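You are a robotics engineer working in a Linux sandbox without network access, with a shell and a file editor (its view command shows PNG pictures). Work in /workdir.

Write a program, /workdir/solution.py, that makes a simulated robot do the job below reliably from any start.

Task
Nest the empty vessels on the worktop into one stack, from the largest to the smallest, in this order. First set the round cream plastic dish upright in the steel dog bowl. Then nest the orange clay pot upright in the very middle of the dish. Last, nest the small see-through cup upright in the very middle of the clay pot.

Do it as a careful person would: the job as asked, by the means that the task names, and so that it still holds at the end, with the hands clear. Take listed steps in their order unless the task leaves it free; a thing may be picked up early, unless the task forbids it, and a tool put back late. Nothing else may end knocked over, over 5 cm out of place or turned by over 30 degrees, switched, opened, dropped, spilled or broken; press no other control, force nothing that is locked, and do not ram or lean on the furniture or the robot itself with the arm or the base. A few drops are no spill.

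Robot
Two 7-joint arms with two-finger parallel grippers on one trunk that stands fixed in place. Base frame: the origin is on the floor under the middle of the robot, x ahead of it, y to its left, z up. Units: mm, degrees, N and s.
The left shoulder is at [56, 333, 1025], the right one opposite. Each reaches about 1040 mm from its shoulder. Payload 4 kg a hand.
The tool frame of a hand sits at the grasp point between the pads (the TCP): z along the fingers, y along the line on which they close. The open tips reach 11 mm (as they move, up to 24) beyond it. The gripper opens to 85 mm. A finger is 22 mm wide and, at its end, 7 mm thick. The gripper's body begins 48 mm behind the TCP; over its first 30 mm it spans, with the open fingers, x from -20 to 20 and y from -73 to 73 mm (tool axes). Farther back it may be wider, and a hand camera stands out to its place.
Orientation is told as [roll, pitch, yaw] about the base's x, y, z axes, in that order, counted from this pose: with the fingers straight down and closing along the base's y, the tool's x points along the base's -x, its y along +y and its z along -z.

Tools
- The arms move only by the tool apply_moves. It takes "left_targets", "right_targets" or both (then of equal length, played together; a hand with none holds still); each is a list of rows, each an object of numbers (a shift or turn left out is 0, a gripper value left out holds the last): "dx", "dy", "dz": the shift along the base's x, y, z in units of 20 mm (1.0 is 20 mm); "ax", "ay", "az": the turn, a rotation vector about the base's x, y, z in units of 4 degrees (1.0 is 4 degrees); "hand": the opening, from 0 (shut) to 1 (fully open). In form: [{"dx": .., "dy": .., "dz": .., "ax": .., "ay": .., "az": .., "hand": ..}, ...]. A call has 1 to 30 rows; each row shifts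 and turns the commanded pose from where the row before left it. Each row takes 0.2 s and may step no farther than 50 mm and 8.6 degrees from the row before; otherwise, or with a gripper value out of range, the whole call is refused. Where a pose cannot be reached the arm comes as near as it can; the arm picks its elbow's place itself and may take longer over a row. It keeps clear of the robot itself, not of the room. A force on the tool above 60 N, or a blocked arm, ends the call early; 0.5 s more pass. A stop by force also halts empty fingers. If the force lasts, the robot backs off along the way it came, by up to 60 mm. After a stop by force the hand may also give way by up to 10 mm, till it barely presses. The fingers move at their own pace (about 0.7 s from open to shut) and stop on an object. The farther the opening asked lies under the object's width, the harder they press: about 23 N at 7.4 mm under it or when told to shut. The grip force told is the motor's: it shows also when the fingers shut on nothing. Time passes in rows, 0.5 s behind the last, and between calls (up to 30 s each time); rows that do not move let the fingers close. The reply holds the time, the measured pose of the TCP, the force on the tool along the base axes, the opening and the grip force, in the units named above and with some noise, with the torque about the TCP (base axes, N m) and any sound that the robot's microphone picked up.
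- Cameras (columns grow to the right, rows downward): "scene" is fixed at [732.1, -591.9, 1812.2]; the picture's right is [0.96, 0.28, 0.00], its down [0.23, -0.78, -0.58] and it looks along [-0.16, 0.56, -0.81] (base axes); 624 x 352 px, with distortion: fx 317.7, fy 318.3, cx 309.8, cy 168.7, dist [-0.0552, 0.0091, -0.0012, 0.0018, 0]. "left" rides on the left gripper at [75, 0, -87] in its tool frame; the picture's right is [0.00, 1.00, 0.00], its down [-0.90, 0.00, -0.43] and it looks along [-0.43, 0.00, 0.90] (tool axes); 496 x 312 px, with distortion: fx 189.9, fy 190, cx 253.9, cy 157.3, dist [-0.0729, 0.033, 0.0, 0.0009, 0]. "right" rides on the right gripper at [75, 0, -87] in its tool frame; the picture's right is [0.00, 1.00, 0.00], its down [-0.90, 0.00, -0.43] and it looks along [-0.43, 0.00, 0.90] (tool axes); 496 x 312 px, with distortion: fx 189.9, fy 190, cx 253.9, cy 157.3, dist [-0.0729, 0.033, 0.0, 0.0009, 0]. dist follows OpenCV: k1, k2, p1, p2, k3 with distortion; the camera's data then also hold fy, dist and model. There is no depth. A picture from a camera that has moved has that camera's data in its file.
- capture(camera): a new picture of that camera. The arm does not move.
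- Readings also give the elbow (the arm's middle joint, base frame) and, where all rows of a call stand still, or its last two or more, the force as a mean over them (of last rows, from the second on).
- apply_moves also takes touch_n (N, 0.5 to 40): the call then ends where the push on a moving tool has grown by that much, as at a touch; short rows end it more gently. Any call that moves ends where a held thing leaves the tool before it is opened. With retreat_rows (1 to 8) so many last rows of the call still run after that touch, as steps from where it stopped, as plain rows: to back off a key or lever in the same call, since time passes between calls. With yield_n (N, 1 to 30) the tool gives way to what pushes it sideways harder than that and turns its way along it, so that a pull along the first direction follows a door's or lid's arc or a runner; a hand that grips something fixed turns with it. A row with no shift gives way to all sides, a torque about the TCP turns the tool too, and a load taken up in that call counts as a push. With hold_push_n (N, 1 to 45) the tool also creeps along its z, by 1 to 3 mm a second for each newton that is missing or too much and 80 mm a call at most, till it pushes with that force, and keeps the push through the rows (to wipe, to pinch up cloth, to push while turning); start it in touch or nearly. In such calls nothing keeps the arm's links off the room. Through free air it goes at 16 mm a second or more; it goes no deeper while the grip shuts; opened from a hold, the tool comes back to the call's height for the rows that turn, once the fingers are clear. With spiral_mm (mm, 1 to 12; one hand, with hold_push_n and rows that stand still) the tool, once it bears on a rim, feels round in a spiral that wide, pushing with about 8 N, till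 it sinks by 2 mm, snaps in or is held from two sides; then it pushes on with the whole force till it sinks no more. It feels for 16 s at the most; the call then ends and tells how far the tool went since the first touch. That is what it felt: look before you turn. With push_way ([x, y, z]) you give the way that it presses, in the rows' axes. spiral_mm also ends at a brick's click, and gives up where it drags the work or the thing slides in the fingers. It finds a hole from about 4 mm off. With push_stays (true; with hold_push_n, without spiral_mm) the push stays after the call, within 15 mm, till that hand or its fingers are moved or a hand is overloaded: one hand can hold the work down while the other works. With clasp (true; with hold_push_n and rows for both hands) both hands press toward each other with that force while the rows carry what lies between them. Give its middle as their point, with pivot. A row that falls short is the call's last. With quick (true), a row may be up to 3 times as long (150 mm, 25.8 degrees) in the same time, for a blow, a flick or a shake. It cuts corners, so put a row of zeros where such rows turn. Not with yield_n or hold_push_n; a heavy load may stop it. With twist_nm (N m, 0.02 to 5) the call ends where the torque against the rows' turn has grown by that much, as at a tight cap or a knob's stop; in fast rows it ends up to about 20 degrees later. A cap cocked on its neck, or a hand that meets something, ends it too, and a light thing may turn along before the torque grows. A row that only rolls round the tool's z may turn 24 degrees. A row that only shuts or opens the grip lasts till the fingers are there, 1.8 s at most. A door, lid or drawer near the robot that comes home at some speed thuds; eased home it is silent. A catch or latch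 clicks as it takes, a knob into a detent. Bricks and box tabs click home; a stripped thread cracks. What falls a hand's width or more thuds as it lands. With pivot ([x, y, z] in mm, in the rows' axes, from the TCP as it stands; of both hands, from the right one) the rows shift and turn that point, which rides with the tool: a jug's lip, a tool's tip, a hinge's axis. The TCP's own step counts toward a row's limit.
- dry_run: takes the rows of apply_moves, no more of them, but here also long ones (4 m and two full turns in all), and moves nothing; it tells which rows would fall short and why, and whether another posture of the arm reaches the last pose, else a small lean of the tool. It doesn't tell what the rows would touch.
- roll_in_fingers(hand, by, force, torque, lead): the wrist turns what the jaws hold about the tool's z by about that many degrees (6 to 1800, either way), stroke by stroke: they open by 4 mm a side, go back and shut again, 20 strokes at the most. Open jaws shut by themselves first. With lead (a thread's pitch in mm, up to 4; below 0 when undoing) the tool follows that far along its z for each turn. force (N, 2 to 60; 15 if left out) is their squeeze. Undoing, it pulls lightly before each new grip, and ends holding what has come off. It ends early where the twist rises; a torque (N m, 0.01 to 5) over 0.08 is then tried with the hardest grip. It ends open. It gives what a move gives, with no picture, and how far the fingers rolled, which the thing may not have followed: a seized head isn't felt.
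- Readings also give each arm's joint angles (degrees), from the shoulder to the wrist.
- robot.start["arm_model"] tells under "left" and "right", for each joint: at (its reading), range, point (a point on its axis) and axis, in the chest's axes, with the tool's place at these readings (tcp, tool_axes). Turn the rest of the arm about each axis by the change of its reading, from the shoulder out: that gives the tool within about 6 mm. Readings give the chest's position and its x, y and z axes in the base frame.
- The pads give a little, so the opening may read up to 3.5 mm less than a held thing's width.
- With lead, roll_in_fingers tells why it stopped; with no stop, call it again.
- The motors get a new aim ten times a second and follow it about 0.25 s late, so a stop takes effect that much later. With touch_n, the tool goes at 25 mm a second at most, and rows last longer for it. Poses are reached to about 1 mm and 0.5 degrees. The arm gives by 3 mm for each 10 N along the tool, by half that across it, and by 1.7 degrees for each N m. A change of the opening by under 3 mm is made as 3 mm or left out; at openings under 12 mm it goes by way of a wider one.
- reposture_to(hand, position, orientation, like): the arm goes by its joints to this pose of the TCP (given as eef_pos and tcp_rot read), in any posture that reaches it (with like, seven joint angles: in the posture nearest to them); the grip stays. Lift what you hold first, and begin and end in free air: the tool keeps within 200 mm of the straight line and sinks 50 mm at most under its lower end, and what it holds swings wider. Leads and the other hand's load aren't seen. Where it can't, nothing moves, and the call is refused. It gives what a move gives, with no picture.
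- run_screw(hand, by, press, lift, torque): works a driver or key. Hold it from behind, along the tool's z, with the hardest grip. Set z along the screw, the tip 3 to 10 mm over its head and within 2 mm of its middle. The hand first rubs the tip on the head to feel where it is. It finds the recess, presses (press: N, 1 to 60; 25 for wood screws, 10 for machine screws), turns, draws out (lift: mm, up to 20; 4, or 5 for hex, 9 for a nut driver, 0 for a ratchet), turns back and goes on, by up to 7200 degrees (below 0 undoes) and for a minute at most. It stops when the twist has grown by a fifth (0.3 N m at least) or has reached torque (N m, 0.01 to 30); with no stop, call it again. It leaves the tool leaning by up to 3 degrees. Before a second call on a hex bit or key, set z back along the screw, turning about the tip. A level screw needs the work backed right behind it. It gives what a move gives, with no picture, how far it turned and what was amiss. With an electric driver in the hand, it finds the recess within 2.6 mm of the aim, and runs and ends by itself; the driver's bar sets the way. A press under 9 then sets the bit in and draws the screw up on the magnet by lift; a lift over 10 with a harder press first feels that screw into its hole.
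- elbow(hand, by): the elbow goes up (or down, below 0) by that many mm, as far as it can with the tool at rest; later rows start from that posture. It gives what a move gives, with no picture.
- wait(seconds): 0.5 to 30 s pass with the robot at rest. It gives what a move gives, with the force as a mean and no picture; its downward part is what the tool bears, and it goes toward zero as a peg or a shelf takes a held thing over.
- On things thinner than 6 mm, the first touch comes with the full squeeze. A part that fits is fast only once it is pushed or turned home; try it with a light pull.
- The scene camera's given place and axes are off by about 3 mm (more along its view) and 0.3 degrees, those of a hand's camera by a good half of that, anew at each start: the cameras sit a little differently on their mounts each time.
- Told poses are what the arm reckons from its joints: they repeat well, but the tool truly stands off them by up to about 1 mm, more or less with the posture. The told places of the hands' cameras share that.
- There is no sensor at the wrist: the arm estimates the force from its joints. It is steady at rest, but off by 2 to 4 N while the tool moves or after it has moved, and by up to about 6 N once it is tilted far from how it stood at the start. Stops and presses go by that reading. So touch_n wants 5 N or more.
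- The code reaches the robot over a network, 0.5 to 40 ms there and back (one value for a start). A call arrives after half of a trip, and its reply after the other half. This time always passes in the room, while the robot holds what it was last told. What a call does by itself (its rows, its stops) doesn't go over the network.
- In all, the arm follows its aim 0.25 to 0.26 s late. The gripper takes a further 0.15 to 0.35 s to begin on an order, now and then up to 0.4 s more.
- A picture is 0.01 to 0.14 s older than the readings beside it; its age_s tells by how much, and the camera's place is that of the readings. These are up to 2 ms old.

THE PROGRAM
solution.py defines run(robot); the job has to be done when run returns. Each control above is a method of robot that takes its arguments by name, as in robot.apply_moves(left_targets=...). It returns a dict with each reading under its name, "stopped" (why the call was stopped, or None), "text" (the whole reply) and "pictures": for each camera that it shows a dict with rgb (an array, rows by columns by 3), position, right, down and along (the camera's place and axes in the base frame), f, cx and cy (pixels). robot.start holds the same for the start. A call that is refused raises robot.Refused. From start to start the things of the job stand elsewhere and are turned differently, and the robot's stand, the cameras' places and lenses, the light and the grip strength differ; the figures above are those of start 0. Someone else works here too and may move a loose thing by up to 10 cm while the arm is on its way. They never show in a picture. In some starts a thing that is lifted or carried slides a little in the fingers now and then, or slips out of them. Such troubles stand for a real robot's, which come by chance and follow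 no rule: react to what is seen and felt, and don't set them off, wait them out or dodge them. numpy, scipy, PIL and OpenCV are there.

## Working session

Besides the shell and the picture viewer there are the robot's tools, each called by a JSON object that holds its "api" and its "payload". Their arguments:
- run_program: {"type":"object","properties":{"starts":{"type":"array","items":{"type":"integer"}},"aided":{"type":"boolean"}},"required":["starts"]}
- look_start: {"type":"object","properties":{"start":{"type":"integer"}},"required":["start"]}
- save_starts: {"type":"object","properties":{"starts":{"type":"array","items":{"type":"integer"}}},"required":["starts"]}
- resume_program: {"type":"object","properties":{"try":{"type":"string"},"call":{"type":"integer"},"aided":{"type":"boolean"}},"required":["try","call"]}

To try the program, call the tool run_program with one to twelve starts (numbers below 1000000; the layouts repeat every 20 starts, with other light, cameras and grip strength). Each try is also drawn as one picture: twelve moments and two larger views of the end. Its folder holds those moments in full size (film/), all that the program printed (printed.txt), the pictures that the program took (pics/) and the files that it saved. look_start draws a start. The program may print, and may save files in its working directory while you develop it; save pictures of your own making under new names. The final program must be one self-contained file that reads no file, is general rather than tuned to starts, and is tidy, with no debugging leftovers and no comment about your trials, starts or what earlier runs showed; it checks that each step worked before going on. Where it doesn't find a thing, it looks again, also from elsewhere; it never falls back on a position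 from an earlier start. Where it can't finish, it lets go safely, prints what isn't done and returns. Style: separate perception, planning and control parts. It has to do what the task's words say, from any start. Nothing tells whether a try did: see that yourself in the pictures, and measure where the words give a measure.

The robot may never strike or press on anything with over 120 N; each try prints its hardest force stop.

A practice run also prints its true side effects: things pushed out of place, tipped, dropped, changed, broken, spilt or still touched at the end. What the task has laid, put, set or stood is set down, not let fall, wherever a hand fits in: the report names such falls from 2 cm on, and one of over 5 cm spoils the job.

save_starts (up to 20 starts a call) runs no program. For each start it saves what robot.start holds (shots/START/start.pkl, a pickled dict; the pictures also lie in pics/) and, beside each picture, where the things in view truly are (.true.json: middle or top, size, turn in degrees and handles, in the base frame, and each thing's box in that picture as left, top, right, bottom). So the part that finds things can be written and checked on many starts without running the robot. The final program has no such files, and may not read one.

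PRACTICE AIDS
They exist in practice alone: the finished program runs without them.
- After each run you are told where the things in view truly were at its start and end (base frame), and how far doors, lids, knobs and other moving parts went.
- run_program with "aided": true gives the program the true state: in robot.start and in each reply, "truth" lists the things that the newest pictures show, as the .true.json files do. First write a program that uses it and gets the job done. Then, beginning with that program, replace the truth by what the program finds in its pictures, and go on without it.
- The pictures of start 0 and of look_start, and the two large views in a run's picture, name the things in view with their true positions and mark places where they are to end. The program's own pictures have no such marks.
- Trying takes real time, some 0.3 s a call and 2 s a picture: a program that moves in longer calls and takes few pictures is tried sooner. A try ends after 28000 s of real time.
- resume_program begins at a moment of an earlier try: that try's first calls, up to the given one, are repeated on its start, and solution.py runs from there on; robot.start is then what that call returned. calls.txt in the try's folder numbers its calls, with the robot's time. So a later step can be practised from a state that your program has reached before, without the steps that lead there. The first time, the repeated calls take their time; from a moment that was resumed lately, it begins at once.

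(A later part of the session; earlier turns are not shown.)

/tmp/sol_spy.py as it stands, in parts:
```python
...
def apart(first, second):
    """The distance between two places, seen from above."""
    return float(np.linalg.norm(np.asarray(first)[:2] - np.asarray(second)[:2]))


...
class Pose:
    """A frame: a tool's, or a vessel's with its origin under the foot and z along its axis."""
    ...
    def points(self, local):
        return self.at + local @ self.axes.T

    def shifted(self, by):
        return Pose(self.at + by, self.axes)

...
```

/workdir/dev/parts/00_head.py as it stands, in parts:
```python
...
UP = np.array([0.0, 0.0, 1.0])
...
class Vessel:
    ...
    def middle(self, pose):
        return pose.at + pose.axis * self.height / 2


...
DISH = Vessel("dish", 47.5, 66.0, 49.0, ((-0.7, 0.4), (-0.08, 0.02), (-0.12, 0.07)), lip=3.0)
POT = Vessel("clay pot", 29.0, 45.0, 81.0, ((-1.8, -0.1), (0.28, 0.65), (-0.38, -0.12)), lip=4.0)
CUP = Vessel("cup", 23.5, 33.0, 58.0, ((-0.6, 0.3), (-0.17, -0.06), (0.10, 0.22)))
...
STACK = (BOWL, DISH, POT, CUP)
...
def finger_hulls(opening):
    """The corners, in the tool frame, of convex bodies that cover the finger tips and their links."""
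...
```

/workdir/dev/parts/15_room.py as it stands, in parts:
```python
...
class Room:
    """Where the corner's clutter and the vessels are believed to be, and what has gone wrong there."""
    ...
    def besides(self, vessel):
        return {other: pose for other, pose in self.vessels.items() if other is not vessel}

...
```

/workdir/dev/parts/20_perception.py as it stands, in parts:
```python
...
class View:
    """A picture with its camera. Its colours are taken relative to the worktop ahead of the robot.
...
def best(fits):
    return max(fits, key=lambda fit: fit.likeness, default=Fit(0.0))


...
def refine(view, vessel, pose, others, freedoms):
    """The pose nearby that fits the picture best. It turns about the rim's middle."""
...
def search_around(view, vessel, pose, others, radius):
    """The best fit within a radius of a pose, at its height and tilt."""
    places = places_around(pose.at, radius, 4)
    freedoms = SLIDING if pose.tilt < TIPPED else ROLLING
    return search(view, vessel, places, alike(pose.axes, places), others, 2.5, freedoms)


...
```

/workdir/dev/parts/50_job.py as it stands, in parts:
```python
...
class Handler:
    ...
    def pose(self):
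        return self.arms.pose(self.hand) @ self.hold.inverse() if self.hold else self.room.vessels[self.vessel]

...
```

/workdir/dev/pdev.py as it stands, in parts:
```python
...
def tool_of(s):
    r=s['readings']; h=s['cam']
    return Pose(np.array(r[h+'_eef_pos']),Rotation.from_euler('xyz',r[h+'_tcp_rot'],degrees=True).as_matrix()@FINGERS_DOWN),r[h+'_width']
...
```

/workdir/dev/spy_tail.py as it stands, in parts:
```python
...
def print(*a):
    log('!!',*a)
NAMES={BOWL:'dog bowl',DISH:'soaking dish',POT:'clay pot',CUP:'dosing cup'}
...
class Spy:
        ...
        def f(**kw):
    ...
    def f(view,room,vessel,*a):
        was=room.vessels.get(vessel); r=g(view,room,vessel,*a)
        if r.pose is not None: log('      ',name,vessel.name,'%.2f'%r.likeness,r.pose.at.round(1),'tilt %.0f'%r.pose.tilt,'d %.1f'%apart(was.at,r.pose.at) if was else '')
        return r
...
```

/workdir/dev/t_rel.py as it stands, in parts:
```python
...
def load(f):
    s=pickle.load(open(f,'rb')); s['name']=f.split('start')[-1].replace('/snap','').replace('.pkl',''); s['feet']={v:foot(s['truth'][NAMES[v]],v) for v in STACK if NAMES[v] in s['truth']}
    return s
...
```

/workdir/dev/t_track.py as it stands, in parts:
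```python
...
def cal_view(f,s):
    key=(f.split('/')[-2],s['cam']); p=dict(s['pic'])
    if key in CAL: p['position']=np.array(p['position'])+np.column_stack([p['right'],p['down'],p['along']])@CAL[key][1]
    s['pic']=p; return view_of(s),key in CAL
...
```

{"api": "run_program", "payload": {"starts": [42,43,46,47,52,53], "aided": true}}

```text
start 42: the program ran to its end; ended at 330 s after 187 calls; force stops 0; side effects: none; picture: runs/016_start42/film.png
truly, at the start (base frame, mm): soaking dish middle [795.0, 275.0, 934.0], turned -90.0 degrees; dog bowl middle [497.0, -232.0, 937.0], turned -100.0 degrees; clay pot middle [506.0, 159.0, 950.0], turned 168.0 degrees; dosing cup middle [700.0, 54.0, 939.0], turned 87.0 degrees; washer programme dial middle [405.0, -106.0, 809.0], turned to 0.0 degrees (shut 0.0, open 315.0); iron plug middle [674.0, 301.0, 925.0], turned -140.0 degrees; washer start key middle [404.0, -196.0, 796.0], slid to -0.0 (shut 0.0, open 2.0); soap drawer middle [482.0, 257.0, 790.0], slid to 0.0 (shut 0.0, open 190.0); washer delay key middle [403.0, 0.0, 790.0], slid to -0.0 (shut 0.0, open 2.0); washer temperature key middle [403.0, 126.0, 790.0], slid to -0.0 (shut 0.0, open 2.0); washer extra rinse key middle [403.0, 48.0, 790.0], slid to -0.0 (shut 0.0, open 2.0); iron cord middle [757.0, 326.0, 991.0]; washer spin key middle [403.0, 91.0, 790.0], slid to -0.0 (shut 0.0, open 2.0)
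truly, at the end (base frame, mm): soaking dish middle [488.0, -237.0, 938.0], turned -95.0 degrees; dog bowl middle [493.0, -232.0, 937.0], turned -101.0 degrees; clay pot middle [485.0, -237.0, 958.0], turned 167.0 degrees; dosing cup middle [485.0, -237.0, 951.0], turned 64.0 degrees
truly, parts that move: washer programme dial turns from 0 (shut) to 315 (open) degrees: 0 at the start, 0 to 0 on the way, 0 at the end; washer start key slides from 0 (shut) to 2 (open) mm: -0 at the start, -0 to -0 on the way, -0 at the end; soap drawer slides from 0 (shut) to 190 (open) mm: 0 at the start, 0 to 0 on the way, 0 at the end; washer delay key slides from 0 (shut) to 2 (open) mm: -0 at the start, -0 to -0 on the way, -0 at the end; washer temperature key slides from 0 (shut) to 2 (open) mm: -0 at the start, -0 to -0 on the way, -0 at the end; washer extra rinse key slides from 0 (shut) to 2 (open) mm: -0 at the start, -0 to -0 on the way, -0 at the end; washer spin key slides from 0 (shut) to 2 (open) mm: -0 at the start, -0 to -0 on the way, -0 at the end; black iron heat dial turns from 0 (shut) to 240 (open) degrees: 0 at the start, 0 to 0 on the way, 0 at the end

start 43: the program ran to its end; ended at 242 s after 142 calls; force stops 0; side effects: none; picture: runs/016_start43/film.png
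truly, at the start (base frame, mm): soaking dish middle [795.0, 275.0, 934.0], turned -90.0 degrees; dog bowl middle [511.0, -113.0, 937.0], turned -109.0 degrees; clay pot middle [467.0, 216.0, 950.0], turned -61.0 degrees; dosing cup middle [773.0, 19.0, 939.0], turned 114.0 degrees; washer programme dial middle [405.0, -106.0, 809.0], turned to 0.0 degrees (shut 0.0, open 315.0); washer delay key middle [403.0, 0.0, 790.0], slid to -0.0 (shut 0.0, open 2.0); washer extra rinse key middle [403.0, 48.0, 790.0], slid to -0.0 (shut 0.0, open 2.0)
truly, at the end (base frame, mm): soaking dish middle [510.0, -112.0, 938.0], turned -93.0 degrees; dog bowl middle [511.0, -113.0, 937.0], turned -109.0 degrees; clay pot middle [511.0, -111.0, 958.0], turned -63.0 degrees; dosing cup middle [511.0, -111.0, 951.0], turned 127.0 degrees
truly, parts that move: washer programme dial turns from 0 (shut) to 315 (open) degrees: 0 at the start, 0 to 0 on the way, 0 at the end; washer delay key slides from 0 (shut) to 2 (open) mm: -0 at the start, -0 to -0 on the way, -0 at the end; washer extra rinse key slides from 0 (shut) to 2 (open) mm: -0 at the start, -0 to -0 on the way, -0 at the end; washer spin key slides from 0 (shut) to 2 (open) mm: -0 at the start, -0 to -0 on the way, -0 at the end; washer temperature key slides from 0 (shut) to 2 (open) mm: -0 at the start, -0 to -0 on the way, -0 at the end; washer start key slides from 0 (shut) to 2 (open) mm: -0 at the start, -0 to -0 on the way, -0 at the end; black iron heat dial turns from 0 (shut) to 240 (open) degrees: 0 at the start, 0 to 0 on the way, 0 at the end; soap drawer slides from 0 (shut) to 190 (open) mm: 0 at the start, 0 to 0 on the way, 0 at the end

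start 46: the program ran to its end; ended at 253 s after 155 calls; force stops 0; side effects: none; picture: runs/016_start46/film.png
truly, at the start (base frame, mm): soaking dish middle [745.0, 275.0, 934.0], turned -90.0 degrees; dog bowl middle [533.0, -252.0, 937.0], turned 8.0 degrees; clay pot middle [629.0, 75.0, 950.0], turned -168.0 degrees; dosing cup middle [707.0, -136.0, 939.0], turned -164.0 degrees; washer programme dial middle [355.0, -106.0, 809.0], turned to 0.0 degrees (shut 0.0, open 315.0); washer start key middle [354.0, -196.0, 796.0], slid to -0.0 (shut 0.0, open 2.0); washer temperature key middle [353.0, 126.0, 790.0], slid to -0.0 (shut 0.0, open 2.0); washer spin key middle [353.0, 91.0, 790.0], slid to -0.0 (shut 0.0, open 2.0); washer delay key middle [353.0, 0.0, 790.0], slid to -0.0 (shut 0.0, open 2.0); iron plug middle [624.0, 301.0, 925.0], turned -140.0 degrees; soap drawer middle [432.0, 257.0, 790.0], slid to 0.0 (shut 0.0, open 190.0); washer extra rinse key middle [353.0, 48.0, 790.0], slid to -0.0 (shut 0.0, open 2.0); iron cord middle [707.0, 326.0, 991.0]
truly, at the end (base frame, mm): soaking dish middle [530.0, -252.0, 938.0], turned -82.0 degrees; dog bowl middle [533.0, -252.0, 937.0], turned 8.0 degrees; clay pot middle [530.0, -252.0, 958.0], turned -163.0 degrees; dosing cup middle [530.0, -252.0, 951.0], turned -160.0 degrees
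truly, parts that move: washer programme dial turns from 0 (shut) to 315 (open) degrees: 0 at the start, 0 to 0 on the way, 0 at the end; washer start key slides from 0 (shut) to 2 (open) mm: -0 at the start, -0 to -0 on the way, -0 at the end; washer temperature key slides from 0 (shut) to 2 (open) mm: -0 at the start, -0 to -0 on the way, -0 at the end; washer spin key slides from 0 (shut) to 2 (open) mm: -0 at the start, -0 to -0 on the way, -0 at the end; washer delay key slides from 0 (shut) to 2 (open) mm: -0 at the start, -0 to -0 on the way, -0 at the end; soap drawer slides from 0 (shut) to 190 (open) mm: 0 at the start, 0 to 0 on the way, 0 at the end; washer extra rinse key slides from 0 (shut) to 2 (open) mm: -0 at the start, -0 to -0 on the way, -0 at the end; black iron heat dial turns from 0 (shut) to 240 (open) degrees: 0 at the start, 0 to 0 on the way, 0 at the end

start 47: the program ran to its end; ended at 312 s after 186 calls; force stops 0; side effects: none; picture: runs/016_start47/film.png
truly, at the start (base frame, mm): soaking dish middle [795.0, 225.0, 934.0], turned -90.0 degrees; dog bowl middle [646.0, -231.0, 937.0], turned -11.0 degrees; clay pot middle [694.0, 68.0, 950.0], turned -80.0 degrees; dosing cup middle [773.0, -45.0, 939.0], turned -34.0 degrees; washer programme dial middle [405.0, -156.0, 809.0], turned to 0.0 degrees (shut 0.0, open 315.0); iron plug middle [674.0, 251.0, 925.0], turned -140.0 degrees; washer delay key middle [403.0, -50.0, 790.0], slid to -0.0 (shut 0.0, open 2.0); soap drawer middle [482.0, 207.0, 790.0], slid to 0.0 (shut 0.0, open 190.0); iron cord middle [757.0, 276.0, 991.0]; washer extra rinse key middle [403.0, -2.0, 790.0], slid to -0.0 (shut 0.0, open 2.0); washer start key middle [404.0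, -246.0, 796.0], slid to -0.0 (shut 0.0, open 2.0); washer temperature key middle [403.0, 76.0, 790.0], slid to -0.0 (shut 0.0, open 2.0); washer spin key middle [403.0, 41.0, 790.0], slid to -0.0 (shut 0.0, open 2.0)
truly, at the end (base frame, mm): soaking dish middle [644.0, -232.0, 938.0], turned -114.0 degrees; dog bowl middle [646.0, -231.0, 937.0], turned -11.0 degrees; clay pot middle [644.0, -232.0, 958.0], turned -82.0 degrees; dosing cup middle [644.0, -232.0, 951.0], turned -40.0 degrees
truly, parts that move: washer programme dial turns from 0 (shut) to 315 (open) degrees: 0 at the start, 0 to 0 on the way, 0 at the end; washer delay key slides from 0 (shut) to 2 (open) mm: -0 at the start, -0 to -0 on the way, -0 at the end; soap drawer slides from 0 (shut) to 190 (open) mm: 0 at the start, 0 to 0 on the way, 0 at the end; washer extra rinse key slides from 0 (shut) to 2 (open) mm: -0 at the start, -0 to -0 on the way, -0 at the end; washer start key slides from 0 (shut) to 2 (open) mm: -0 at the start, -0 to -0 on the way, -0 at the end; washer temperature key slides from 0 (shut) to 2 (open) mm: -0 at the start, -0 to -0 on the way, -0 at the end; washer spin key slides from 0 (shut) to 2 (open) mm: -0 at the start, -0 to -0 on the way, -0 at the end; black iron heat dial turns from 0 (shut) to 240 (open) degrees: 0 at the start, 0 to 0 on the way, 0 at the end

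start 52: the program ran to its end; ended at 501 s after 278 calls; force stops 0; side effects: none; picture: runs/016_start52/film.png
truly, at the start (base frame, mm): soaking dish middle [695.0, 225.0, 934.0], turned -90.0 degrees; dog bowl middle [423.0, -302.0, 937.0], turned -96.0 degrees; clay pot middle [567.0, 0.0, 950.0], turned 0.0 degrees; dosing cup middle [667.0, 33.0, 939.0], turned -22.0 degrees; iron plug middle [574.0, 251.0, 925.0], turned -140.0 degrees; washer programme dial middle [305.0, -156.0, 809.0], turned to 0.0 degrees (shut 0.0, open 315.0); iron cord middle [657.0, 276.0, 991.0]; soap drawer middle [382.0, 207.0, 790.0], slid to 0.0 (shut 0.0, open 190.0); washer temperature key middle [303.0, 76.0, 790.0], slid to -0.0 (shut 0.0, open 2.0); washer start key middle [304.0, -246.0, 796.0], slid to -0.0 (shut 0.0, open 2.0); washer delay key middle [303.0, -50.0, 790.0], slid to -0.0 (shut 0.0, open 2.0); washer spin key middle [303.0, 41.0, 790.0], slid to -0.0 (shut 0.0, open 2.0); washer extra rinse key middle [303.0, -2.0, 790.0], slid to -0.0 (shut 0.0, open 2.0)
truly, at the end (base frame, mm): soaking dish middle [421.0, -300.0, 938.0], turned -81.0 degrees; dog bowl middle [423.0, -302.0, 937.0], turned -96.0 degrees; clay pot middle [425.0, -299.0, 958.0], turned -7.0 degrees; dosing cup middle [425.0, -299.0, 951.0], turned 0.0 degrees; iron cord middle [657.0, 276.0, 991.0]; iron plug middle [574.0, 251.0, 925.0], turned -140.0 degrees
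truly, parts that move: washer programme dial turns from 0 (shut) to 315 (open) degrees: 0 at the start, 0 to 0 on the way, 0 at the end; soap drawer slides from 0 (shut) to 190 (open) mm: 0 at the start, 0 to 0 on the way, 0 at the end; washer temperature key slides from 0 (shut) to 2 (open) mm: -0 at the start, -0 to -0 on the way, -0 at the end; washer start key slides from 0 (shut) to 2 (open) mm: -0 at the start, -0 to -0 on the way, -0 at the end; washer delay key slides from 0 (shut) to 2 (open) mm: -0 at the start, -0 to -0 on the way, -0 at the end; washer spin key slides from 0 (shut) to 2 (open) mm: -0 at the start, -0 to -0 on the way, -0 at the end; washer extra rinse key slides from 0 (shut) to 2 (open) mm: -0 at the start, -0 to -0 on the way, -0 at the end; black iron heat dial turns from 0 (shut) to 240 (open) degrees: 0 at the start, 0 to 0 on the way, 0 at the end

start 53: the program ran to its end; ended at 331 s after 190 calls; force stops 0; side effects: none; picture: runs/016_start53/film.png
truly, at the start (base frame, mm): soaking dish middle [795.0, 225.0, 934.0], turned -90.0 degrees; dog bowl middle [559.0, -307.0, 937.0], turned -121.0 degrees; clay pot middle [464.0, 168.0, 950.0], turned 26.0 degrees; dosing cup middle [686.0, 14.0, 939.0], turned 0.0 degrees; washer programme dial middle [405.0, -156.0, 809.0], turned to 0.0 degrees (shut 0.0, open 315.0); washer delay key middle [403.0, -50.0, 790.0], slid to -0.0 (shut 0.0, open 2.0); washer extra rinse key middle [403.0, -2.0, 790.0], slid to -0.0 (shut 0.0, open 2.0); washer spin key middle [403.0, 41.0, 790.0], slid to -0.0 (shut 0.0, open 2.0); washer start key middle [404.0, -246.0, 796.0], slid to -0.0 (shut 0.0, open 2.0); washer temperature key middle [403.0, 76.0, 790.0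], slid to -0.0 (shut 0.0, open 2.0)
truly, at the end (base frame, mm): soaking dish middle [562.0, -306.0, 938.0], turned -112.0 degrees; dog bowl middle [559.0, -307.0, 937.0], turned -121.0 degrees; clay pot middle [561.0, -306.0, 958.0], turned 46.0 degrees; dosing cup middle [561.0, -306.0, 951.0], turned 1.0 degrees
truly, parts that move: washer programme dial turns from 0 (shut) to 315 (open) degrees: 0 at the start, 0 to 0 on the way, 0 at the end; washer delay key slides from 0 (shut) to 2 (open) mm: -0 at the start, -0 to -0 on the way, -0 at the end; washer extra rinse key slides from 0 (shut) to 2 (open) mm: -0 at the start, -0 to -0 on the way, -0 at the end; washer spin key slides from 0 (shut) to 2 (open) mm: -0 at the start, -0 to -0 on the way, -0 at the end; washer start key slides from 0 (shut) to 2 (open) mm: -0 at the start, -0 to -0 on the way, -0 at the end; washer temperature key slides from 0 (shut) to 2 (open) mm: -0 at the start, -0 to -0 on the way, -0 at the end; black iron heat dial turns from 0 (shut) to 240 (open) degrees: 0 at the start, 0 to 0 on the way, 0 at the end; soap drawer slides from 0 (shut) to 190 (open) mm: 0 at the start, 0 to 0 on the way, 0 at the end
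```

```bash
cd /workdir/dev && python3 summ.py 016; head -8 ../runs/016_start42/log.txt | tail -4 | cut -c1-120; for s in 42 52; do echo "--- $s"; awk '/== MOVE clay pot.*dish$/{p=1} p' ../runs/016_start$s/log.txt | grep -E "MOVE|\* |track_held|track (dish|clay)|find_nested|sink|\+\+|!!" | sed -e 's/ tilt 0//; s/stopped in row.*/STOP/' | awk '/track dish/{q=1} q' | head -36 | cut -c1-100; done
```

```text
42 END 330.4 dl Dl+++ Pr Cr ! Cl | held 0.46 0.68 0.48 nest 0.21|0.69 cal 0.51 0.53
       1 the cup or something near it has been moved.
43 END 242.0 dl Dl Pl+ Cl | held 0.51 0.5 0.56 nest 0.21|0.66 cal 0.62 0.0
46 END 252.9 dr Dl Pr+ Cr | held 0.44 0.59 0.55 nest 0.21|0.67 cal 0.54 0.64
47 END 311.6 dr Dar Dr Pr++ Cr | held 0.51 0.56 0.62 nest 0.20|0.57 cal 0.64 0.63
52 END 500.9 Car dr Dl+ Pr Cr+++ Car Pr Cr | held 0.27 0.5 0.54 nest 0.17|0.51 cal 0.63 0.52
53 END 330.7 dr Dl Pr ! Pr Cr | held 0.44 0.41 0.56 nest 0.21|0.69 cal 0.57 0.6
       1 the clay pot caught on something on its way down.
  t1.6 survey elbo l [ 382  256 1182] F [-1.2, -0.4, -1.3] w 85.2  
  t10.0 survey repo l [ 338  369 1280] F [-1.5, -1.0, -1.9] w 85.2  
  t17.9 survey repo r [ 220 -630 1170] F [0.8, -0.2, 0.6] w 85.2  
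  snap 0 scene survey
--- 42
       track dish 0.72 [ 488.5 -236.7  914. ] d 0.4
      * clay pot [488, -237, 1019] tilt 2 [977.0, 1062.0]
      * clay pot [487, -236, 972] tilt 2 [930.0, 1014.0]
       track_held clay pot 0.69 [ 486.8 -236.8  932.9] d 1.1
       track dish 0.74 [ 488.7 -236.7  914. ] d 0.2
      * clay pot [489, -237, 972] tilt 2 [930.0, 1015.0]
  t207.5 sink appl r [ 512 -268 1008] F [-1.3, 0.7, -1.4] w 8.7 STOP
      * clay pot [488, -236, 959] tilt 1 [918.0, 1000.0]
       track dish 0.69 [ 488.8 -236.7  914. ] d 0.1
       track clay pot 0.85 [ 487.5 -236.2  918. ] d 0.9
       find_nested dish 0.69 [ 487.8 -236.9  914. ] d 1.0
       find_nested clay pot 0.74 [ 487.5 -236.6  918. ] d 0.4
       find_nested cup 0.01 [ 494.2 -210.1  922. ] d 333.7
== MOVE cup right lean 18 turn 0.0 [699.  56. 910.] -> [ 488. -237.  922.] clay pot
      * dosing cup [725, 49, 939] [910.0, 968.0]
      * dosing cup [728, 48, 939] [910.0, 968.0]
      * dosing cup [755, 43, 939] [910.0, 968.0]
!! Looking again: the cup or something near it has been moved.
       find_nested dish 0.70 [ 488.3 -235.2  914. ] d 1.8
       find_nested clay pot 0.74 [ 488.1 -234.4  918. ] d 2.3
       find_nested cup 0.01 [ 490.  -206.9  922. ] d 363.0
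== MOVE cup left lean 18 turn -15.0 [754.  46. 910.] -> [ 488. -234.  922.] clay pot
      * dosing cup [752, 47, 939] tilt 1 [910.0, 969.0]
       track_held cup 0.53 [751.9  48.4 910. ] d 3.6
      * dosing cup [752, 47, 963] tilt 1 [933.0, 993.0]
       track_held cup 0.48 [751.6  48.7 933.9] d 0.1
      * dosing cup [510, -214, 1044] tilt 1 [1015.0, 1074.0]
      * dosing cup [488, -236, 1043] tilt 1 [1014.0, 1073.0]
       track_held cup 0.75 [ 489.2 -235.  1014.4] d 0.4
       track dish 0.66 [ 488.3 -234.1  914. ] d 1.1
       track clay pot 0.67 [ 488.1 -233.3  918. ] d 1.1
      * dosing cup [487, -235, 1045] [1016.0, 1075.0]
      * dosing cup [487, -235, 966] tilt 1 [936.0, 995.0]
       track_held cup 0.70 [ 488.6 -233.1  936.6] d 0.5
       track dish 0.67 [ 488.5 -234.1  914. ] d 0.2
       track clay pot 0.69 [ 488.3 -233.   918. ] d 0.4
--- 52
       track dish 0.63 [ 422.3 -299.4  914. ] d 1.4
       track clay pot 0.65 [567.2  -1.7 910. ] d 2.0
       track dish 0.65 [ 422.3 -298.6  914. ] d 0.8
       track clay pot 0.61 [ 5.65e+02 -2.00e-01  9.10e+02] d 2.7
       track clay pot 0.54 [ 5.652e+02 -7.000e-01  9.100e+02] d 0.5
       track_held clay pot 0.55 [564.2  -2.2 910. ] d 1.8
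      * clay pot [566, -2, 974] [933.0, 1015.0]
       track_held clay pot 0.56 [563.6  -2.6 933.7] d 0.5
       track dish 0.61 [ 421.9 -297.6  914. ] d 1.8
      * clay pot [423, -300, 1022] [981.0, 1063.0]
       track_held clay pot 0.58 [ 421.6 -300.4  981.4] d 0.5
       track dish 0.65 [ 420.6 -300.2  914. ] d 1.9
      * clay pot [421, -298, 973] [933.0, 1014.0]
       track_held clay pot 0.54 [ 419.7 -299.3  932.8] d 0.2
       track dish 0.67 [ 420.4 -300.5  914. ] d 0.4
      * clay pot [423, -300, 974] [933.0, 1014.0]
  t255.4 sink appl r [ 427 -340 1007] F [0.4, 1.6, 0.8] w 8.4 STOP
      * clay pot [423, -300, 959] [918.0, 999.0]
       track dish 0.62 [ 420.6 -300.5  914. ] d 0.2
       track clay pot 0.57 [ 421.2 -300.8  918. ] d 0.1
       find_nested dish 0.60 [ 421.  -299.9  914. ] d 0.7
       find_nested clay pot 0.71 [ 423.1 -300.8  918. ] d 1.9
       find_nested cup 0.02 [ 435.2 -323.5  922. ] d 345.0
== MOVE cup right lean 12 turn 15.0 [688. -90. 910.] -> [ 423. -301.  922.] clay pot
      * dosing cup [689, -94, 940] tilt 2 [910.0, 970.0]
       track_held cup 0.55 [689.  -94.4 910. ] d 4.2
      * dosing cup [688, -94, 965] tilt 2 [934.0, 995.0]
       track_held cup 0.53 [688.8 -94.7 934.8] d 0.6
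      * dosing cup [422, -301, 1044] tilt 2 [1014.0, 1074.0]
       track_held cup 0.59 [ 423.6 -300.1 1014. ] d 1.3
       track dish 0.62 [ 421.5 -299.5  914. ] d 0.6
       track clay pot 0.73 [ 424.2 -301.5  918. ] d 1.3
      * dosing cup [423, -302, 966] tilt 2 [936.0, 997.0]
       track_held cup 0.60 [ 423.9 -301.1  936.6] d 0.8
       track dish 0.65 [ 421.3 -299.9  914. ] d 0.4
       track clay pot 0.72 [ 423.1 -301.8  918. ] d 1.1
```

```bash
cd /workdir/dev && f(){ sed -e 's/ tilt 0//; s/stopped in row.*/STOP/' | cut -c1-100; }; tail -32 ../runs/016_start42/log.txt | grep -vE "snap|repo|survey|find_on|track dog" | f | head -16; echo; awk '/== MOVE dish/{p=1} /== MOVE clay/{p=0} p' ../runs/016_start42/log.txt | awk '/line_up/{p=1} p' | grep -E "\* |track(_held)? (dish|dog)|sink|\+\+" | f | head -30; echo; awk '/== MOVE clay/{p=1} /!!/{p=0} p' ../runs/016_start53/log.txt | awk '/ lift/{p=1} p'| grep -E "\* clay|track_held|sink|lower_into appl|lift appl" | f | head -24
```

```text
       track_held cup 0.70 [ 488.6 -233.1  936.6] d 0.5
       track dish 0.67 [ 488.5 -234.1  914. ] d 0.2
       track clay pot 0.69 [ 488.3 -233.   918. ] d 0.4
  t306.7 lower_into appl l [ 484 -230 1001] F [-1.9, -0.2, 1.6] w 38.4  
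  t308.8 sink appl l [ 484 -231  986] F [-2.0, -0.1, 5.4] w 39.1  
      * dosing cup [488, -235, 951] [922.0, 980.0]
  t310.5 lower_into appl l [ 485 -229  983] F [-0.8, -0.1, 2.3] w 12.7  
      * clay pot [485, -237, 958] [918.0, 999.0]
      * dosing cup [485, -237, 951] [922.0, 980.0]
       track dish 0.61 [ 488.3 -234.1  914. ] d 0.2
       track clay pot 0.72 [ 485.4 -233.8  918. ] d 3.0
       track cup 0.80 [ 485.6 -235.2  922. ] d 3.7
  t312.2 back_out appl l [ 466 -208 1066] F [-1.1, -0.7, -0.1] w 12.4  
  t323.9 inspect_stack appl r [ 490 -288 1097] F [0.4, 0.3, -1.6] w 84.9  
       find_nested dish 0.69 [ 488.3 -237.7  914. ] d 3.6
       find_nested clay pot 0.74 [ 485.  -237.8  918. ] d 4.0

       track_held dish 0.46 [ 494.7 -233.9  980.8] d 1.8
       track dog bowl 0.60 [ 496.5 -229.6  910. ] d 3.0
      * soaking dish [499, -232, 1006] tilt 1 [980.0, 1032.0]
      * soaking dish [498, -231, 954] tilt 1 [927.0, 980.0]
       track_held dish 0.54 [ 496. -229.  929.] d 0.6
       track dog bowl 0.47 [ 492.4 -227.1  910. ] d 4.8
      * soaking dish [494, -229, 955] tilt 1 [928.0, 981.0]
  t123.8 sink appl l [ 432 -211  971] F [-1.4, -1.0, 1.9] w 5.3 STOP
      * soaking dish [494, -230, 939] tilt 1 [913.0, 965.0]
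       track dog bowl 0.53 [ 490.9 -235.   910. ] d 8.0
       track dish 0.66 [ 493.3 -226.9  914. ] d 1.2
++ regrip [-2.4 -8.1  0. ]
      * soaking dish [494, -230, 944] [919.0, 969.0]
      * soaking dish [491, -238, 944] [919.0, 969.0]
  t129.9 sink appl l [ 429 -219  970] F [-1.1, 0.2, 0.4] w 5.3 STOP
      * soaking dish [492, -238, 939] [914.0, 964.0]
       track dog bowl 0.44 [ 489.2 -227.5  910. ] d 7.7
       track dish 0.68 [ 490.2 -235.5  914. ] d 0.7
++ regrip [-1.  8.  0.]
      * soaking dish [491, -238, 944] [919.0, 969.0]
      * soaking dish [491, -229, 944] [920.0, 969.0]
  t136.5 sink appl l [ 428 -211  970] F [-2.8, -0.8, 0.6] w 5.3 STOP
      * soaking dish [491, -230, 939] [914.0, 964.0]
      * soaking dish [489, -230, 938] [914.0, 963.0]
      * dog bowl [493, -232, 937] [910.0, 965.0]
       track dog bowl 0.53 [ 487.7 -235.   910. ] d 7.6
       track dish 0.66 [ 488.8 -227.8  914. ] d 1.1
++ regrip [-1.1 -7.2  0. ]
      * soaking dish [491, -230, 939] [914.0, 964.0]
      * soaking dish [490, -230, 944] [919.0, 969.0]

       track_held clay pot 0.55 [458.7 166.9 910. ] d 4.8
  t165.4 lift appl r [ 442  131 1023] F [0.7, 0.7, -2.3] w 6.5  
      * clay pot [459, 168, 975] [934.0, 1016.0]
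       track_held clay pot 0.58 [458.1 167.1 934.7] d 0.1
      * clay pot [537, -216, 1008] tilt 6 [963.0, 1053.0]
      * clay pot [557, -308, 1008] tilt 5 [963.0, 1053.0]
       track_held clay pot 0.42 [ 557.4 -312.3  980.5] d 7.0
      * clay pot [562, -302, 1008] tilt 5 [963.0, 1053.0]
  t177.4 lower_into appl r [ 548 -338 1022] F [1.7, 3.2, -2.0] w 4.0  
      * clay pot [561, -303, 961] tilt 5 [916.0, 1006.0]
       track_held clay pot 0.41 [ 561.2 -308.3  933.6] d 1.2
  t178.4 lower_into appl r [ 549 -336 1022] F [2.4, 3.1, -2.1] w 4.0  
      * clay pot [562, -301, 961] tilt 5 [916.0, 1006.0]
  t179.8 sink appl r [ 549 -337 1018] F [0.7, 1.8, -1.9] w 4.0 STOP
      * clay pot [564, -300, 959] tilt 2 [917.0, 1002.0]
  t180.8 sink appl r [ 549 -337 1017] F [-0.1, -0.4, -0.8] w 4.0 STOP
       track_held clay pot 0.42 [ 566.5 -310.8  929.2] d 5.7
  t183.1 lift appl r [ 548 -336 1068] F [0.0, 0.8, -2.4] w 4.0  
      * clay pot [563, -299, 1011] tilt 2 [968.0, 1053.0]
       track_held clay pot 0.41 [ 561.3 -303.5  980.1] d 7.7
      * clay pot [491, -145, 964] tilt 3 [921.0, 1008.0]
  t189.1 sink appl r [ 477 -181 1010] F [0.0, 0.2, 0.1] w 4.0 STOP
      * clay pot [491, -144, 952] tilt 2 [909.0, 994.0]
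  t190.2 sink appl r [ 476 -182 1009] F [0.8, 0.2, -0.8] w 4.0 STOP
```

```bash
cd /workdir/dev && cat > t_held2.py <<'E'
from t_rel import *
from t_track import cal_view
def mview(f,s):
    if 'mounts' not in s: return cal_view(f,s)
    t,w=tool_of(s); c,e=s['mounts'][s['cam']]; return View(s['pic'],[t.points(b) for b in finger_hulls(w)],e),c>0
def job(f):
    s=load(f); view,ok=mview(f,s); tool,w=tool_of(s)
    if not ok: return None
    c,V=s['room']; room=Room(c,{v:Pose(*V[v.name]) for v in STACK if v.name in V})
    v=min(STACK[1:],key=lambda v:abs(np.linalg.norm(tool.at-room.vessels[v].at-v.height*UP)-(v.radius if v is not CUP else 0)) if v in room.vessels else 1e9)
    if (v is CUP)!=(w>20): v=CUP if w>20 else min((DISH,POT),key=lambda v:abs(np.linalg.norm(tool.at-room.vessels[v].at-v.height*UP)-v.radius))
    t=s['truth'][NAMES[v]]; mid=np.array(t['centre'][:2]+[np.mean(t['foot_top_z'])]); pose,oth=room.vessels[v],room.besides(v)
    f2=search_around(view,v,pose,oth,12)
    c=[search_around(view,v,pose.shifted(-z*UP),oth,12) for z in (0,6,12,18)]
    f3=best(refine(view,v,x.pose,oth,np.eye(6)[:3]) for x in c); f5=best(refine(view,v,x.pose,oth,np.eye(6)[:5]) for x in c)
    return s['name'],v.name,t['tilt'],[(x.likeness,apart(v.middle(x.pose),mid),v.middle(x.pose)[2]-mid[2],x.pose.tilt) for x in (f2,f3,f5)]
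if __name__=='__main__':
    F=[f for f in sorted(glob.glob('../runs/01[2-9]_*/snap_*.pkl')) if f.split('_')[-1][:-4] in('lift','carry','up','into','safely') and int(f.split('snap_')[1][:3])<75]
    R=[r for r in Pool(2).map(job,F) if r]; pickle.dump(R,open('/tmp/held.pkl','wb'))
    np.set_printoptions(precision=2,suppress=True,linewidth=200)
    for v in STACK[1:]:
        A=np.array([r[3] for r in R if r[1]==v.name and abs(r[3][0][2])<5]); print(v.name,len(A))
        for k,n in enumerate('235'): print('  ',n,'gain',np.percentile(A[:,k,0]-A[:,0,0],[50,90,100]),'xy',np.percentile(A[:,k,1],[50,90,100]).round(1),'z',np.percentile(A[:,k,2],[0,10,50,90,100]).round(1),'tilt',np.percentile(A[:,k,3],[50,90,100]).round(0))
    for r in R:
        if abs(r[3][0][2])>=5: print(r[:3],*np.array(r[3]).round(2))
E
time python3 t_held2.py 2>&1 | grep -v -i warn
```

```text
dish 36
   2 gain [0. 0. 0.] xy [0.9 1.7 2.8] z [-1. -1.  0.  0.  0.] tilt [0. 0. 0.]
   3 gain [0.   0.02 0.1 ] xy [1.  2.2 9.9] z [-10.   -2.   -0.1   1.2   3.3] tilt [0. 0. 0.]
   5 gain [0.02 0.06 0.15] xy [ 1.9  3.  10.2] z [-7.4 -3.9 -0.5  2.3  3.8] tilt [ 3.  8. 17.]
clay pot 22
   2 gain [0. 0. 0.] xy [ 6.  12.3 13.5] z [0. 0. 0. 0. 0.] tilt [0. 0. 0.]
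   3 gain [0.   0.01 0.02] xy [ 5.8 12.3 13.5] z [-2.3 -0.2  0.   1.5  5.7] tilt [0. 0. 0.]
   5 gain [0.01 0.08 0.16] xy [ 8.7 12.3 13.5] z [-10.8  -2.9   0.    1.8   5.5] tilt [0. 3. 6.]
cup 9
   2 gain [0. 0. 0.] xy [0.9 2.5 3. ] z [-1.  -1.  -0.5 -0.5 -0.5] tilt [0. 0. 0.]
   3 gain [0.03 0.06 0.13] xy [1.1 2.7 3.6] z [-2.1 -2.  -0.5  0.9  1.8] tilt [0. 0. 0.]
   5 gain [0.04 0.1  0.12] xy [ 2.6  8.6 17.8] z [-14.8  -7.   -1.6  -1.   -0.8] tilt [ 4. 11. 14.]
('40_013_right_carry', 'dish', 3) [  0.3   12.33 -27.     0.  ] [ 0.32  7.98 -4.7   0.  ] [  0.58  14.04 -11.14   9.88]
('40_014_right_line_up', 'dish', 3) [  0.19 458.72 -49.91   0.1 ] [  0.19 458.72 -49.91   0.1 ] [  0.23 490.71 -57.12   8.77]
('40_015_right_lower_into', 'dish', 3) [ 0.16 21.84 49.79  0.1 ] [ 0.27 13.67 29.69  0.1 ] [ 0.38 31.83 31.71  9.22]
('40_023_right_carry', 'clay pot', 5) [  0.58   2.79 -20.5    0.  ] [  0.61   4.75 -27.4    0.  ] [  0.63   1.25 -17.83   3.33]
('40_025_right_lower_into', 'clay pot', 4) [ 0.26  6.49 38.57  0.22] [0.46 6.75 6.37 0.22] [0.73 2.84 0.34 5.29]
('40_033_right_carry', 'cup', 1) [  0.24   6.51 -24.     0.  ] [  0.27   5.33 -19.     0.  ] [ 0.36  2.19 -6.38  2.16]
('40_034_right_line_up', 'cup', 1) [  0.   281.83 -81.6    0.  ] [  0.   280.31 -99.9    0.  ] [  0.   276.79 -97.37   8.6 ]
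('40_035_right_lower_into', 'cup', 1) [ 0.11 14.22 77.3   0.1 ] [ 0.23 14.25 54.9   0.1 ] [ 0.28 13.54 50.57  3.96]
('41_013_left_carry', 'dish', 1) [  0.21   9.71 -24.5    0.  ] [  0.24  24.98 -38.6    0.  ] [  0.35  13.73 -28.52   4.6 ]
('41_015_left_lower_into', 'dish', 0) [ 0.18 32.49 52.59  0.1 ] [ 0.24 20.1  33.69  0.1 ] [ 0.28 26.33 44.38  7.15]
('42_013_left_carry', 'dish', 1) [  0.23  14.3  -24.     0.  ] [  0.24  29.23 -42.3    0.  ] [  0.35  14.57 -28.72   4.75]
('42_015_left_lower_into', 'dish', 1) [ 0.2  27.77 51.6   0.1 ] [ 0.37  7.95 13.1   0.1 ] [ 0.43  8.78 11.46  6.68]
('42_025_right_carry', 'clay pot', 3) [  0.59   3.62 -22.     0.  ] [  0.6    3.98 -23.2    0.  ] [  0.66   3.73 -22.44   3.05]
('42_035_left_carry', 'cup', 0) [ 0.45  2.88 -6.    0.  ] [ 0.56  2.42 -2.1   0.  ] [ 0.56  6.26 -5.51  9.43]
('42_050_right_carry', 'cup', 1) [  0.28   2.64 -24.5    0.  ] [  0.34   1.98 -15.     0.  ] [0.52 0.42 1.86 3.64]
('42_051_right_line_up', 'cup', 1) [  0.   376.05 -81.7    0.  ] [  0.   376.05 -81.7    0.  ] [  0.   376.05 -81.7    0.  ]
('42_052_right_lower_into', 'cup', 0) [ 0.2   1.71 77.82  0.2 ] [ 0.19  1.79 70.92  0.2 ] [ 0.28  5.74 61.73  6.95]
('44_019_left_carry', 'dish', 2) [  0.25  15.21 -24.5    0.  ] [  0.27  18.6  -31.     0.  ] [  0.38  16.79 -27.98   5.66]
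('44_021_left_lower_into', 'dish', 2) [ 0.19 29.58 51.25  0.3 ] [ 0.28 25.31 39.55  0.3 ] [ 0.36 18.24 26.19 13.15]
('44_029_right_carry', 'clay pot', 1) [  0.55   3.94 -24.5    0.  ] [  0.57   2.15 -21.7    0.  ] [  0.62   4.73 -21.85   4.91]
('44_039_right_carry', 'cup', 2) [  0.31   2.19 -22.5    0.  ] [  0.36   1.39 -13.     0.  ] [ 0.43  5.35 -6.63  9.13]
('44_040_right_line_up', 'cup', 2) [  0.   341.94 -82.     0.14] [  0.   341.94 -82.     0.14] [  0.   341.94 -82.     0.14]
('44_041_right_lower_into', 'cup', 2) [ 0.12  7.22 77.8   0.14] [ 0.17  4.11 74.    0.14] [ 0.29  6.46 54.78  6.5 ]
('45_013_right_carry', 'dish', 3) [  0.3   12.62 -27.5    0.  ] [  0.3   11.62 -25.     0.  ] [  0.54  13.78 -10.63  11.19]
('45_015_right_lower_into', 'dish', 3) [ 0.16 21.33 50.4   0.  ] [ 0.36 28.37 26.    0.  ] [ 0.46 25.68 24.13  9.39]
('45_023_right_carry', 'clay pot', 3) [  0.6   3.5 -22.5   0. ] [  0.65   3.01 -18.7    0.  ] [  0.64   3.14 -22.89   1.4 ]
('45_038_right_carry', 'cup', 1) [  0.27   7.73 -24.     0.  ] [  0.28   5.43 -16.3    0.  ] [  0.33   3.95 -19.46   3.03]
('45_039_right_line_up', 'cup', 1) [  0.05 120.51 -93.4    0.1 ] [   0.07  127.88 -117.4     0.1 ] [   0.07  127.87 -123.44    3.68]
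('45_040_right_lower_into', 'cup', 1) [ 0.14 13.16 72.3   0.  ] [ 0.29 11.29 41.8   0.  ] [ 0.31 10.9  57.27  6.31]
('46_007_left_carry', 'clay pot', 0) [  0.36  13.3  -22.5    0.  ] [  0.4   1.3 -15.8   0. ] [  0.46   6.   -16.44   5.15]
('47_013_right_carry', 'dish', 2) [  0.27  21.6  -26.     0.  ] [ 0.46 12.9  -6.9   0.  ] [  0.55  14.39 -10.89   5.55]
('47_016_right_carry', 'dish', 3) [  0.33  28.07 -15.     0.08] [ 0.39 14.05 -7.8   0.08] [ 0.51  9.69 -6.86  6.29]
('47_024_right_carry', 'dish', 2) [  0.27  22.9  -25.22   0.27] [ 0.53 10.61 -7.22  0.27] [  0.56  14.2  -11.91   5.64]
('47_027_right_carry', 'dish', 4) [  0.36  22.4  -13.69   0.  ] [ 0.45 10.77 -6.29  0.  ] [  0.47  15.86 -10.86   3.1 ]
('47_035_right_carry', 'dish', 2) [  0.27  22.61 -23.14   0.43] [ 0.53  8.12 -4.34  0.43] [  0.55  20.6  -15.    12.01]
('47_043_right_carry', 'dish', 1) [  0.3    8.92 -18.58   0.15] [0.51 2.21 0.02 0.15] [  0.47  19.36 -16.08   7.39]
('47_044_right_line_up', 'dish', 1) [  0.12 236.03 -34.68   0.15] [  0.12 236.31 -34.98   0.15] [  0.17 235.82 -28.09   8.91]
('47_045_right_lower_into', 'dish', 1) [ 0.25 33.14 58.09  0.22] [ 0.29 21.24 41.99  0.22] [ 0.33 22.88 44.77  4.68]
('47_053_right_carry', 'clay pot', 8) [  0.61  14.71 -25.     0.  ] [  0.71   9.49 -17.2    0.  ] [  0.8    8.96 -14.29  13.43]
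('47_055_right_lower_into', 'clay pot', 2) [ 0.34 18.4  34.61  0.41] [ 0.49 13.24 16.31  0.41] [0.81 8.76 9.6  8.98]
('48_018_left_carry', 'dish', 2) [  0.25  11.78 -24.5    0.  ] [  0.26  15.03 -28.7    0.  ] [  0.36  13.61 -25.56   6.22]
('48_020_left_lower_into', 'dish', 2) [ 0.13 17.31 52.    0.  ] [ 0.24 32.25 45.8   0.  ] [ 0.28 23.25 39.22  5.61]
('48_028_right_carry', 'clay pot', 0) [  0.49  10.69 -23.5    0.  ] [  0.49  13.97 -32.     0.  ] [  0.57  11.75 -21.2    4.  ]
('48_038_right_carry', 'cup', 2) [  0.37   3.4  -22.5    0.  ] [  0.37   3.4  -21.7    0.  ] [  0.4    4.36 -15.9    4.8 ]
('48_046_left_carry', 'cup', 1) [  0.3    3.72 -25.68   0.26] [  0.38   1.18 -13.48   0.26] [ 0.45  3.15 -9.92  7.66]
('48_047_left_line_up', 'cup', 1) [  0.   363.63 -80.58   0.26] [  0.   372.52 -91.88   0.26] [  0.   373.45 -94.09   4.69]
('48_048_left_lower_into', 'cup', 1) [ 0.2   0.68 78.72  0.36] [ 0.19  0.48 73.82  0.36] [ 0.3   4.33 51.51  8.12]
('49_013_left_carry', 'dish', 1) [  0.27  16.23 -25.5    0.  ] [  0.28  30.27 -40.1    0.  ] [  0.33  15.19 -28.33   4.33]
('49_015_left_lower_into', 'dish', 1) [ 0.09  5.18 51.4   0.  ] [ 0.32 10.17 19.2   0.  ] [ 0.45  5.98 10.58  6.91]
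('50_013_right_carry', 'dish', 2) [  0.34  12.83 -25.     0.  ] [  0.33  24.15 -43.     0.  ] [  0.36  13.02 -28.3    7.25]
('50_015_right_lower_into', 'dish', 3) [ 0.13 21.24 52.17  0.32] [ 0.27 16.57 32.07  0.32] [ 0.43 22.7  27.4  11.96]
('50_023_right_carry', 'clay pot', 0) [  0.42   8.11 -23.5    0.  ] [  0.48   7.04 -24.7    0.  ] [  0.57   5.83 -20.53   3.48]
('50_033_right_carry', 'cup', 1) [  0.23   8.91 -24.5    0.  ] [  0.27   5.46 -13.1    0.  ] [  0.29   6.44 -20.45   3.41]
('50_034_right_line_up', 'cup', 1) [  0.   353.14 -83.1    0.  ] [   0.    332.35 -101.7     0.  ] [   0.    333.05 -104.28   11.84]
('50_035_right_lower_into', 'cup', 1) [ 0.11 12.87 76.91  0.2 ] [ 0.19 13.57 58.21  0.2 ] [ 0.25 11.61 62.96  3.26]
('51_013_left_carry', 'dish', 2) [  0.27   9.77 -24.5    0.  ] [  0.32  24.84 -39.4    0.  ] [  0.37  16.83 -32.15   3.7 ]
('51_015_left_lower_into', 'dish', 2) [ 0.1  11.24 52.12  0.22] [ 0.37 16.45 11.62  0.22] [ 0.49 13.22 12.9   4.44]
('51_023_left_carry', 'clay pot', 0) [  0.6    4.21 -24.     0.  ] [  0.62   2.55 -21.3    0.  ] [  0.64   3.29 -18.35   4.88]
('51_033_left_carry', 'cup', 1) [  0.32   1.88 -23.     0.  ] [  0.36   1.46 -13.5    0.  ] [  0.44   3.15 -11.48   7.09]
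('51_034_left_line_up', 'cup', 1) [  0.   302.25 -82.1    0.14] [  0.   303.69 -93.8    0.14] [  0.   304.78 -91.3    8.26]
('51_035_left_lower_into', 'cup', 1) [ 0.2   3.33 76.8   0.14] [ 0.2   3.34 77.    0.14] [ 0.36  5.69 47.77  7.83]
('42_016_left_lift', 'dish', 1) [  0.29  16.21 -24.     0.  ] [  0.28  22.39 -39.7    0.  ] [  0.34  16.15 -32.23   4.3 ]
('42_018_left_lower_into', 'dish', 1) [ 0.2  25.81 51.77  0.22] [ 0.33  9.6  17.27  0.22] [ 0.37 16.95 19.55  9.99]
('42_029_right_lift', 'clay pot', 2) [  0.59   3.54 -22.5    0.  ] [  0.6    3.47 -23.5    0.  ] [  0.66   3.11 -21.84   3.09]
('42_046_left_lift', 'cup', 1) [  0.3    2.62 -24.     0.  ] [  0.34   2.52 -16.4    0.  ] [ 0.41  1.82 -7.09  6.85]
('42_047_left_line_up', 'cup', 1) [  0.   374.77 -80.6    0.  ] [  0.   380.71 -99.3    0.  ] [  0.   380.12 -98.83   4.  ]
('42_048_left_lower_into', 'cup', 1) [ 0.11  4.74 77.92  0.35] [ 0.2   1.83 47.22  0.35] [ 0.3   5.03 55.99  7.85]
('43_015_left_lift', 'dish', 1) [  0.25  10.61 -24.5    0.  ] [  0.27  19.84 -38.9    0.  ] [  0.34  13.76 -30.26   6.11]
('43_017_left_lower_into', 'dish', 2) [ 0.08 16.35 51.79  0.41] [ 0.28 16.71 29.59  0.41] [ 0.47 15.68 19.34 10.95]
('43_026_left_lift', 'clay pot', 0) [  0.42   3.62 -24.     0.  ] [  0.47   2.5  -19.2    0.  ] [  0.53   8.99 -24.75   7.57]
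('43_038_left_lift', 'cup', 1) [  0.35   2.69 -24.5    0.  ] [  0.36   2.08 -17.7    0.  ] [  0.45   4.59 -11.93   9.13]
('43_039_left_line_up', 'cup', 0) [  0.   278.89 -82.1    0.1 ] [   0.   291.9 -104.3    0.1] [  0.   273.39 -82.75  10.06]
('43_040_left_lower_into', 'cup', 0) [ 0.2   4.41 77.4   0.  ] [ 0.21  4.42 78.1   0.  ] [ 0.35  6.3  52.56  6.02]
('46_016_left_lift', 'dish', 2) [  0.24  13.7  -24.5    0.  ] [  0.26  20.21 -35.     0.  ] [  0.32  12.51 -23.59   5.5 ]
('46_018_left_lower_into', 'dish', 2) [ 0.09  3.88 52.81  0.14] [ 0.25 25.51 40.21  0.14] [ 0.39  7.75 28.59 11.27]
('46_027_right_lift', 'clay pot', 5) [  0.56  15.56 -20.     0.  ] [ 0.69  7.61 -6.5   0.  ] [  0.77  17.5  -17.26   6.18]
('46_039_right_lift', 'cup', 1) [  0.32   3.18 -25.     0.  ] [  0.32   3.18 -25.1    0.  ] [  0.37   1.54 -19.09   1.6 ]
('46_040_right_line_up', 'cup', 1) [  0.   211.25 -81.69   0.1 ] [  0.   212.05 -99.99   0.1 ] [  0.   202.54 -96.9   17.82]
('46_041_right_lower_into', 'cup', 1) [ 0.15  9.92 76.91  0.1 ] [ 0.22  8.87 72.61  0.1 ] [ 0.28  8.85 58.84  2.84]
('47_015_right_lift', 'dish', 2) [  0.26  21.69 -25.     0.  ] [ 0.53 12.   -6.8   0.  ] [ 0.6   8.97 -8.89  5.53]
('47_023_right_lift', 'dish', 1) [  0.36  12.78 -24.     0.  ] [ 0.56  1.15 -1.7   0.  ] [  0.44  19.71 -17.46   9.57]
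('47_024_right_line_up', 'dish', 1) [  0.08 198.72 -49.12   0.1 ] [  0.09 194.68 -68.82   0.1 ] [  0.11 195.37 -50.18   2.94]
('47_025_right_lower_into', 'dish', 1) [ 0.11 11.86 52.86  0.41] [ 0.26 18.87 34.86  0.41] [ 0.47 24.82 24.43  8.64]
('47_034_right_lift', 'clay pot', 8) [  0.66  10.46 -19.     0.  ] [  0.71   9.22 -16.1    0.  ] [ 0.79  6.16 -7.66  2.6 ]
('47_036_right_lower_into', 'clay pot', 2) [ 0.31 13.72 39.72  0.21] [ 0.49 12.48 15.22  0.21] [ 0.66 16.65 23.49 16.98]
('47_047_right_lift', 'cup', 1) [  0.34   0.63 -24.     0.  ] [ 0.42  0.36 -7.3   0.  ] [ 0.61  3.56 -2.3   8.21]
('47_048_right_line_up', 'cup', 1) [  0.  231.5 -82.3   0. ] [  0.   232.93 -84.3    0.  ] [  0.   235.18 -87.57  11.99]
('47_049_right_lower_into', 'cup', 1) [ 0.18  2.08 77.91  0.14] [ 0.2   1.81 84.81  0.14] [ 0.27  6.79 62.68  7.9 ]
('52_009_right_lift', 'cup', 1) [  0.36   3.64 -24.     0.  ] [  0.39   2.72 -18.2    0.  ] [  0.43   1.88 -14.5    1.  ]
('52_023_left_lift', 'dish', 2) [  0.27  16.32 -25.5    0.  ] [  0.28  18.32 -31.     0.  ] [  0.35  10.11 -19.96   3.45]
('52_025_left_lower_into', 'dish', 1) [ 0.12 16.84 56.06  0.36] [ 0.28 21.9  35.06  0.36] [ 0.29 26.85 47.32  3.8 ]
('52_035_right_lift', 'clay pot', 0) [  0.39   5.51 -23.5    0.  ] [  0.41   3.13 -16.4    0.  ] [  0.5   10.79 -27.58   8.26]
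('52_046_right_lift', 'cup', 2) [  0.34   4.22 -25.5    0.  ] [  0.37   3.93 -17.8    0.  ] [  0.41   3.47 -14.87   2.75]
('52_047_right_line_up', 'cup', 2) [  0.   326.99 -80.2    0.1 ] [  0.   326.99 -80.2    0.1 ] [  0.   326.99 -80.2    0.1 ]
('52_048_right_lower_into', 'cup', 2) [ 0.22 12.69 76.5   0.14] [ 0.28 10.69 64.9   0.14] [ 0.34  8.95 52.43  2.84]
('52_058_right_lift', 'cup', 1) [  0.18  19.15 -94.     0.  ] [   0.2    23.57 -108.2     0.  ] [   0.37   29.14 -107.03    7.84]
('52_073_right_lift', 'cup', 1) [  0.16  11.51 -24.5    0.  ] [  0.17   9.23 -20.5    0.  ] [  0.21   7.94 -22.69   4.96]
('52_074_right_line_up', 'cup', 1) [  0.   171.67 -80.5    0.  ] [  0.   177.29 -92.3    0.  ] [  0.   180.13 -86.57  15.29]
('53_016_left_lift', 'dish', 2) [  0.26   8.28 -26.     0.  ] [  0.33  19.91 -41.3    0.  ] [  0.34  11.33 -31.34   6.59]
('53_018_left_lower_into', 'dish', 3) [ 0.22 23.3  51.44  0.28] [ 0.29 33.72 51.74  0.28] [ 0.31 20.8  36.19  3.73]
('53_027_right_lift', 'clay pot', 0) [  0.39   4.88 -24.5    0.  ] [  0.43   1.92 -12.4    0.  ] [  0.53   2.88 -18.67   2.06]
('53_031_right_lift', 'clay pot', 2) [  0.4   17.97 -40.78   0.22] [  0.41  20.04 -39.48   0.22] [  0.51   9.98 -28.44   9.38]
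('53_039_right_lift', 'clay pot', 0) [  0.5    7.58 -24.     0.  ] [  0.5    7.78 -24.2    0.  ] [  0.55   7.72 -25.42   3.54]
('53_050_right_lift', 'cup', 0) [  0.3    4.53 -23.5    0.  ] [  0.36   3.72 -19.1    0.  ] [  0.4    2.93 -17.48   2.06]
('53_051_right_line_up', 'cup', 0) [  0.   337.97 -83.2    0.  ] [  0.   337.97 -83.2    0.  ] [  0.   337.97 -83.2    0.  ]
('53_052_right_lower_into', 'cup', 0) [ 0.11 11.64 78.1   0.1 ] [ 0.25  8.69 70.7   0.1 ] [ 0.29  8.31 53.12  2.3 ]
real	1m15.169s
user	2m27.519s
sys	0m0.881s
```

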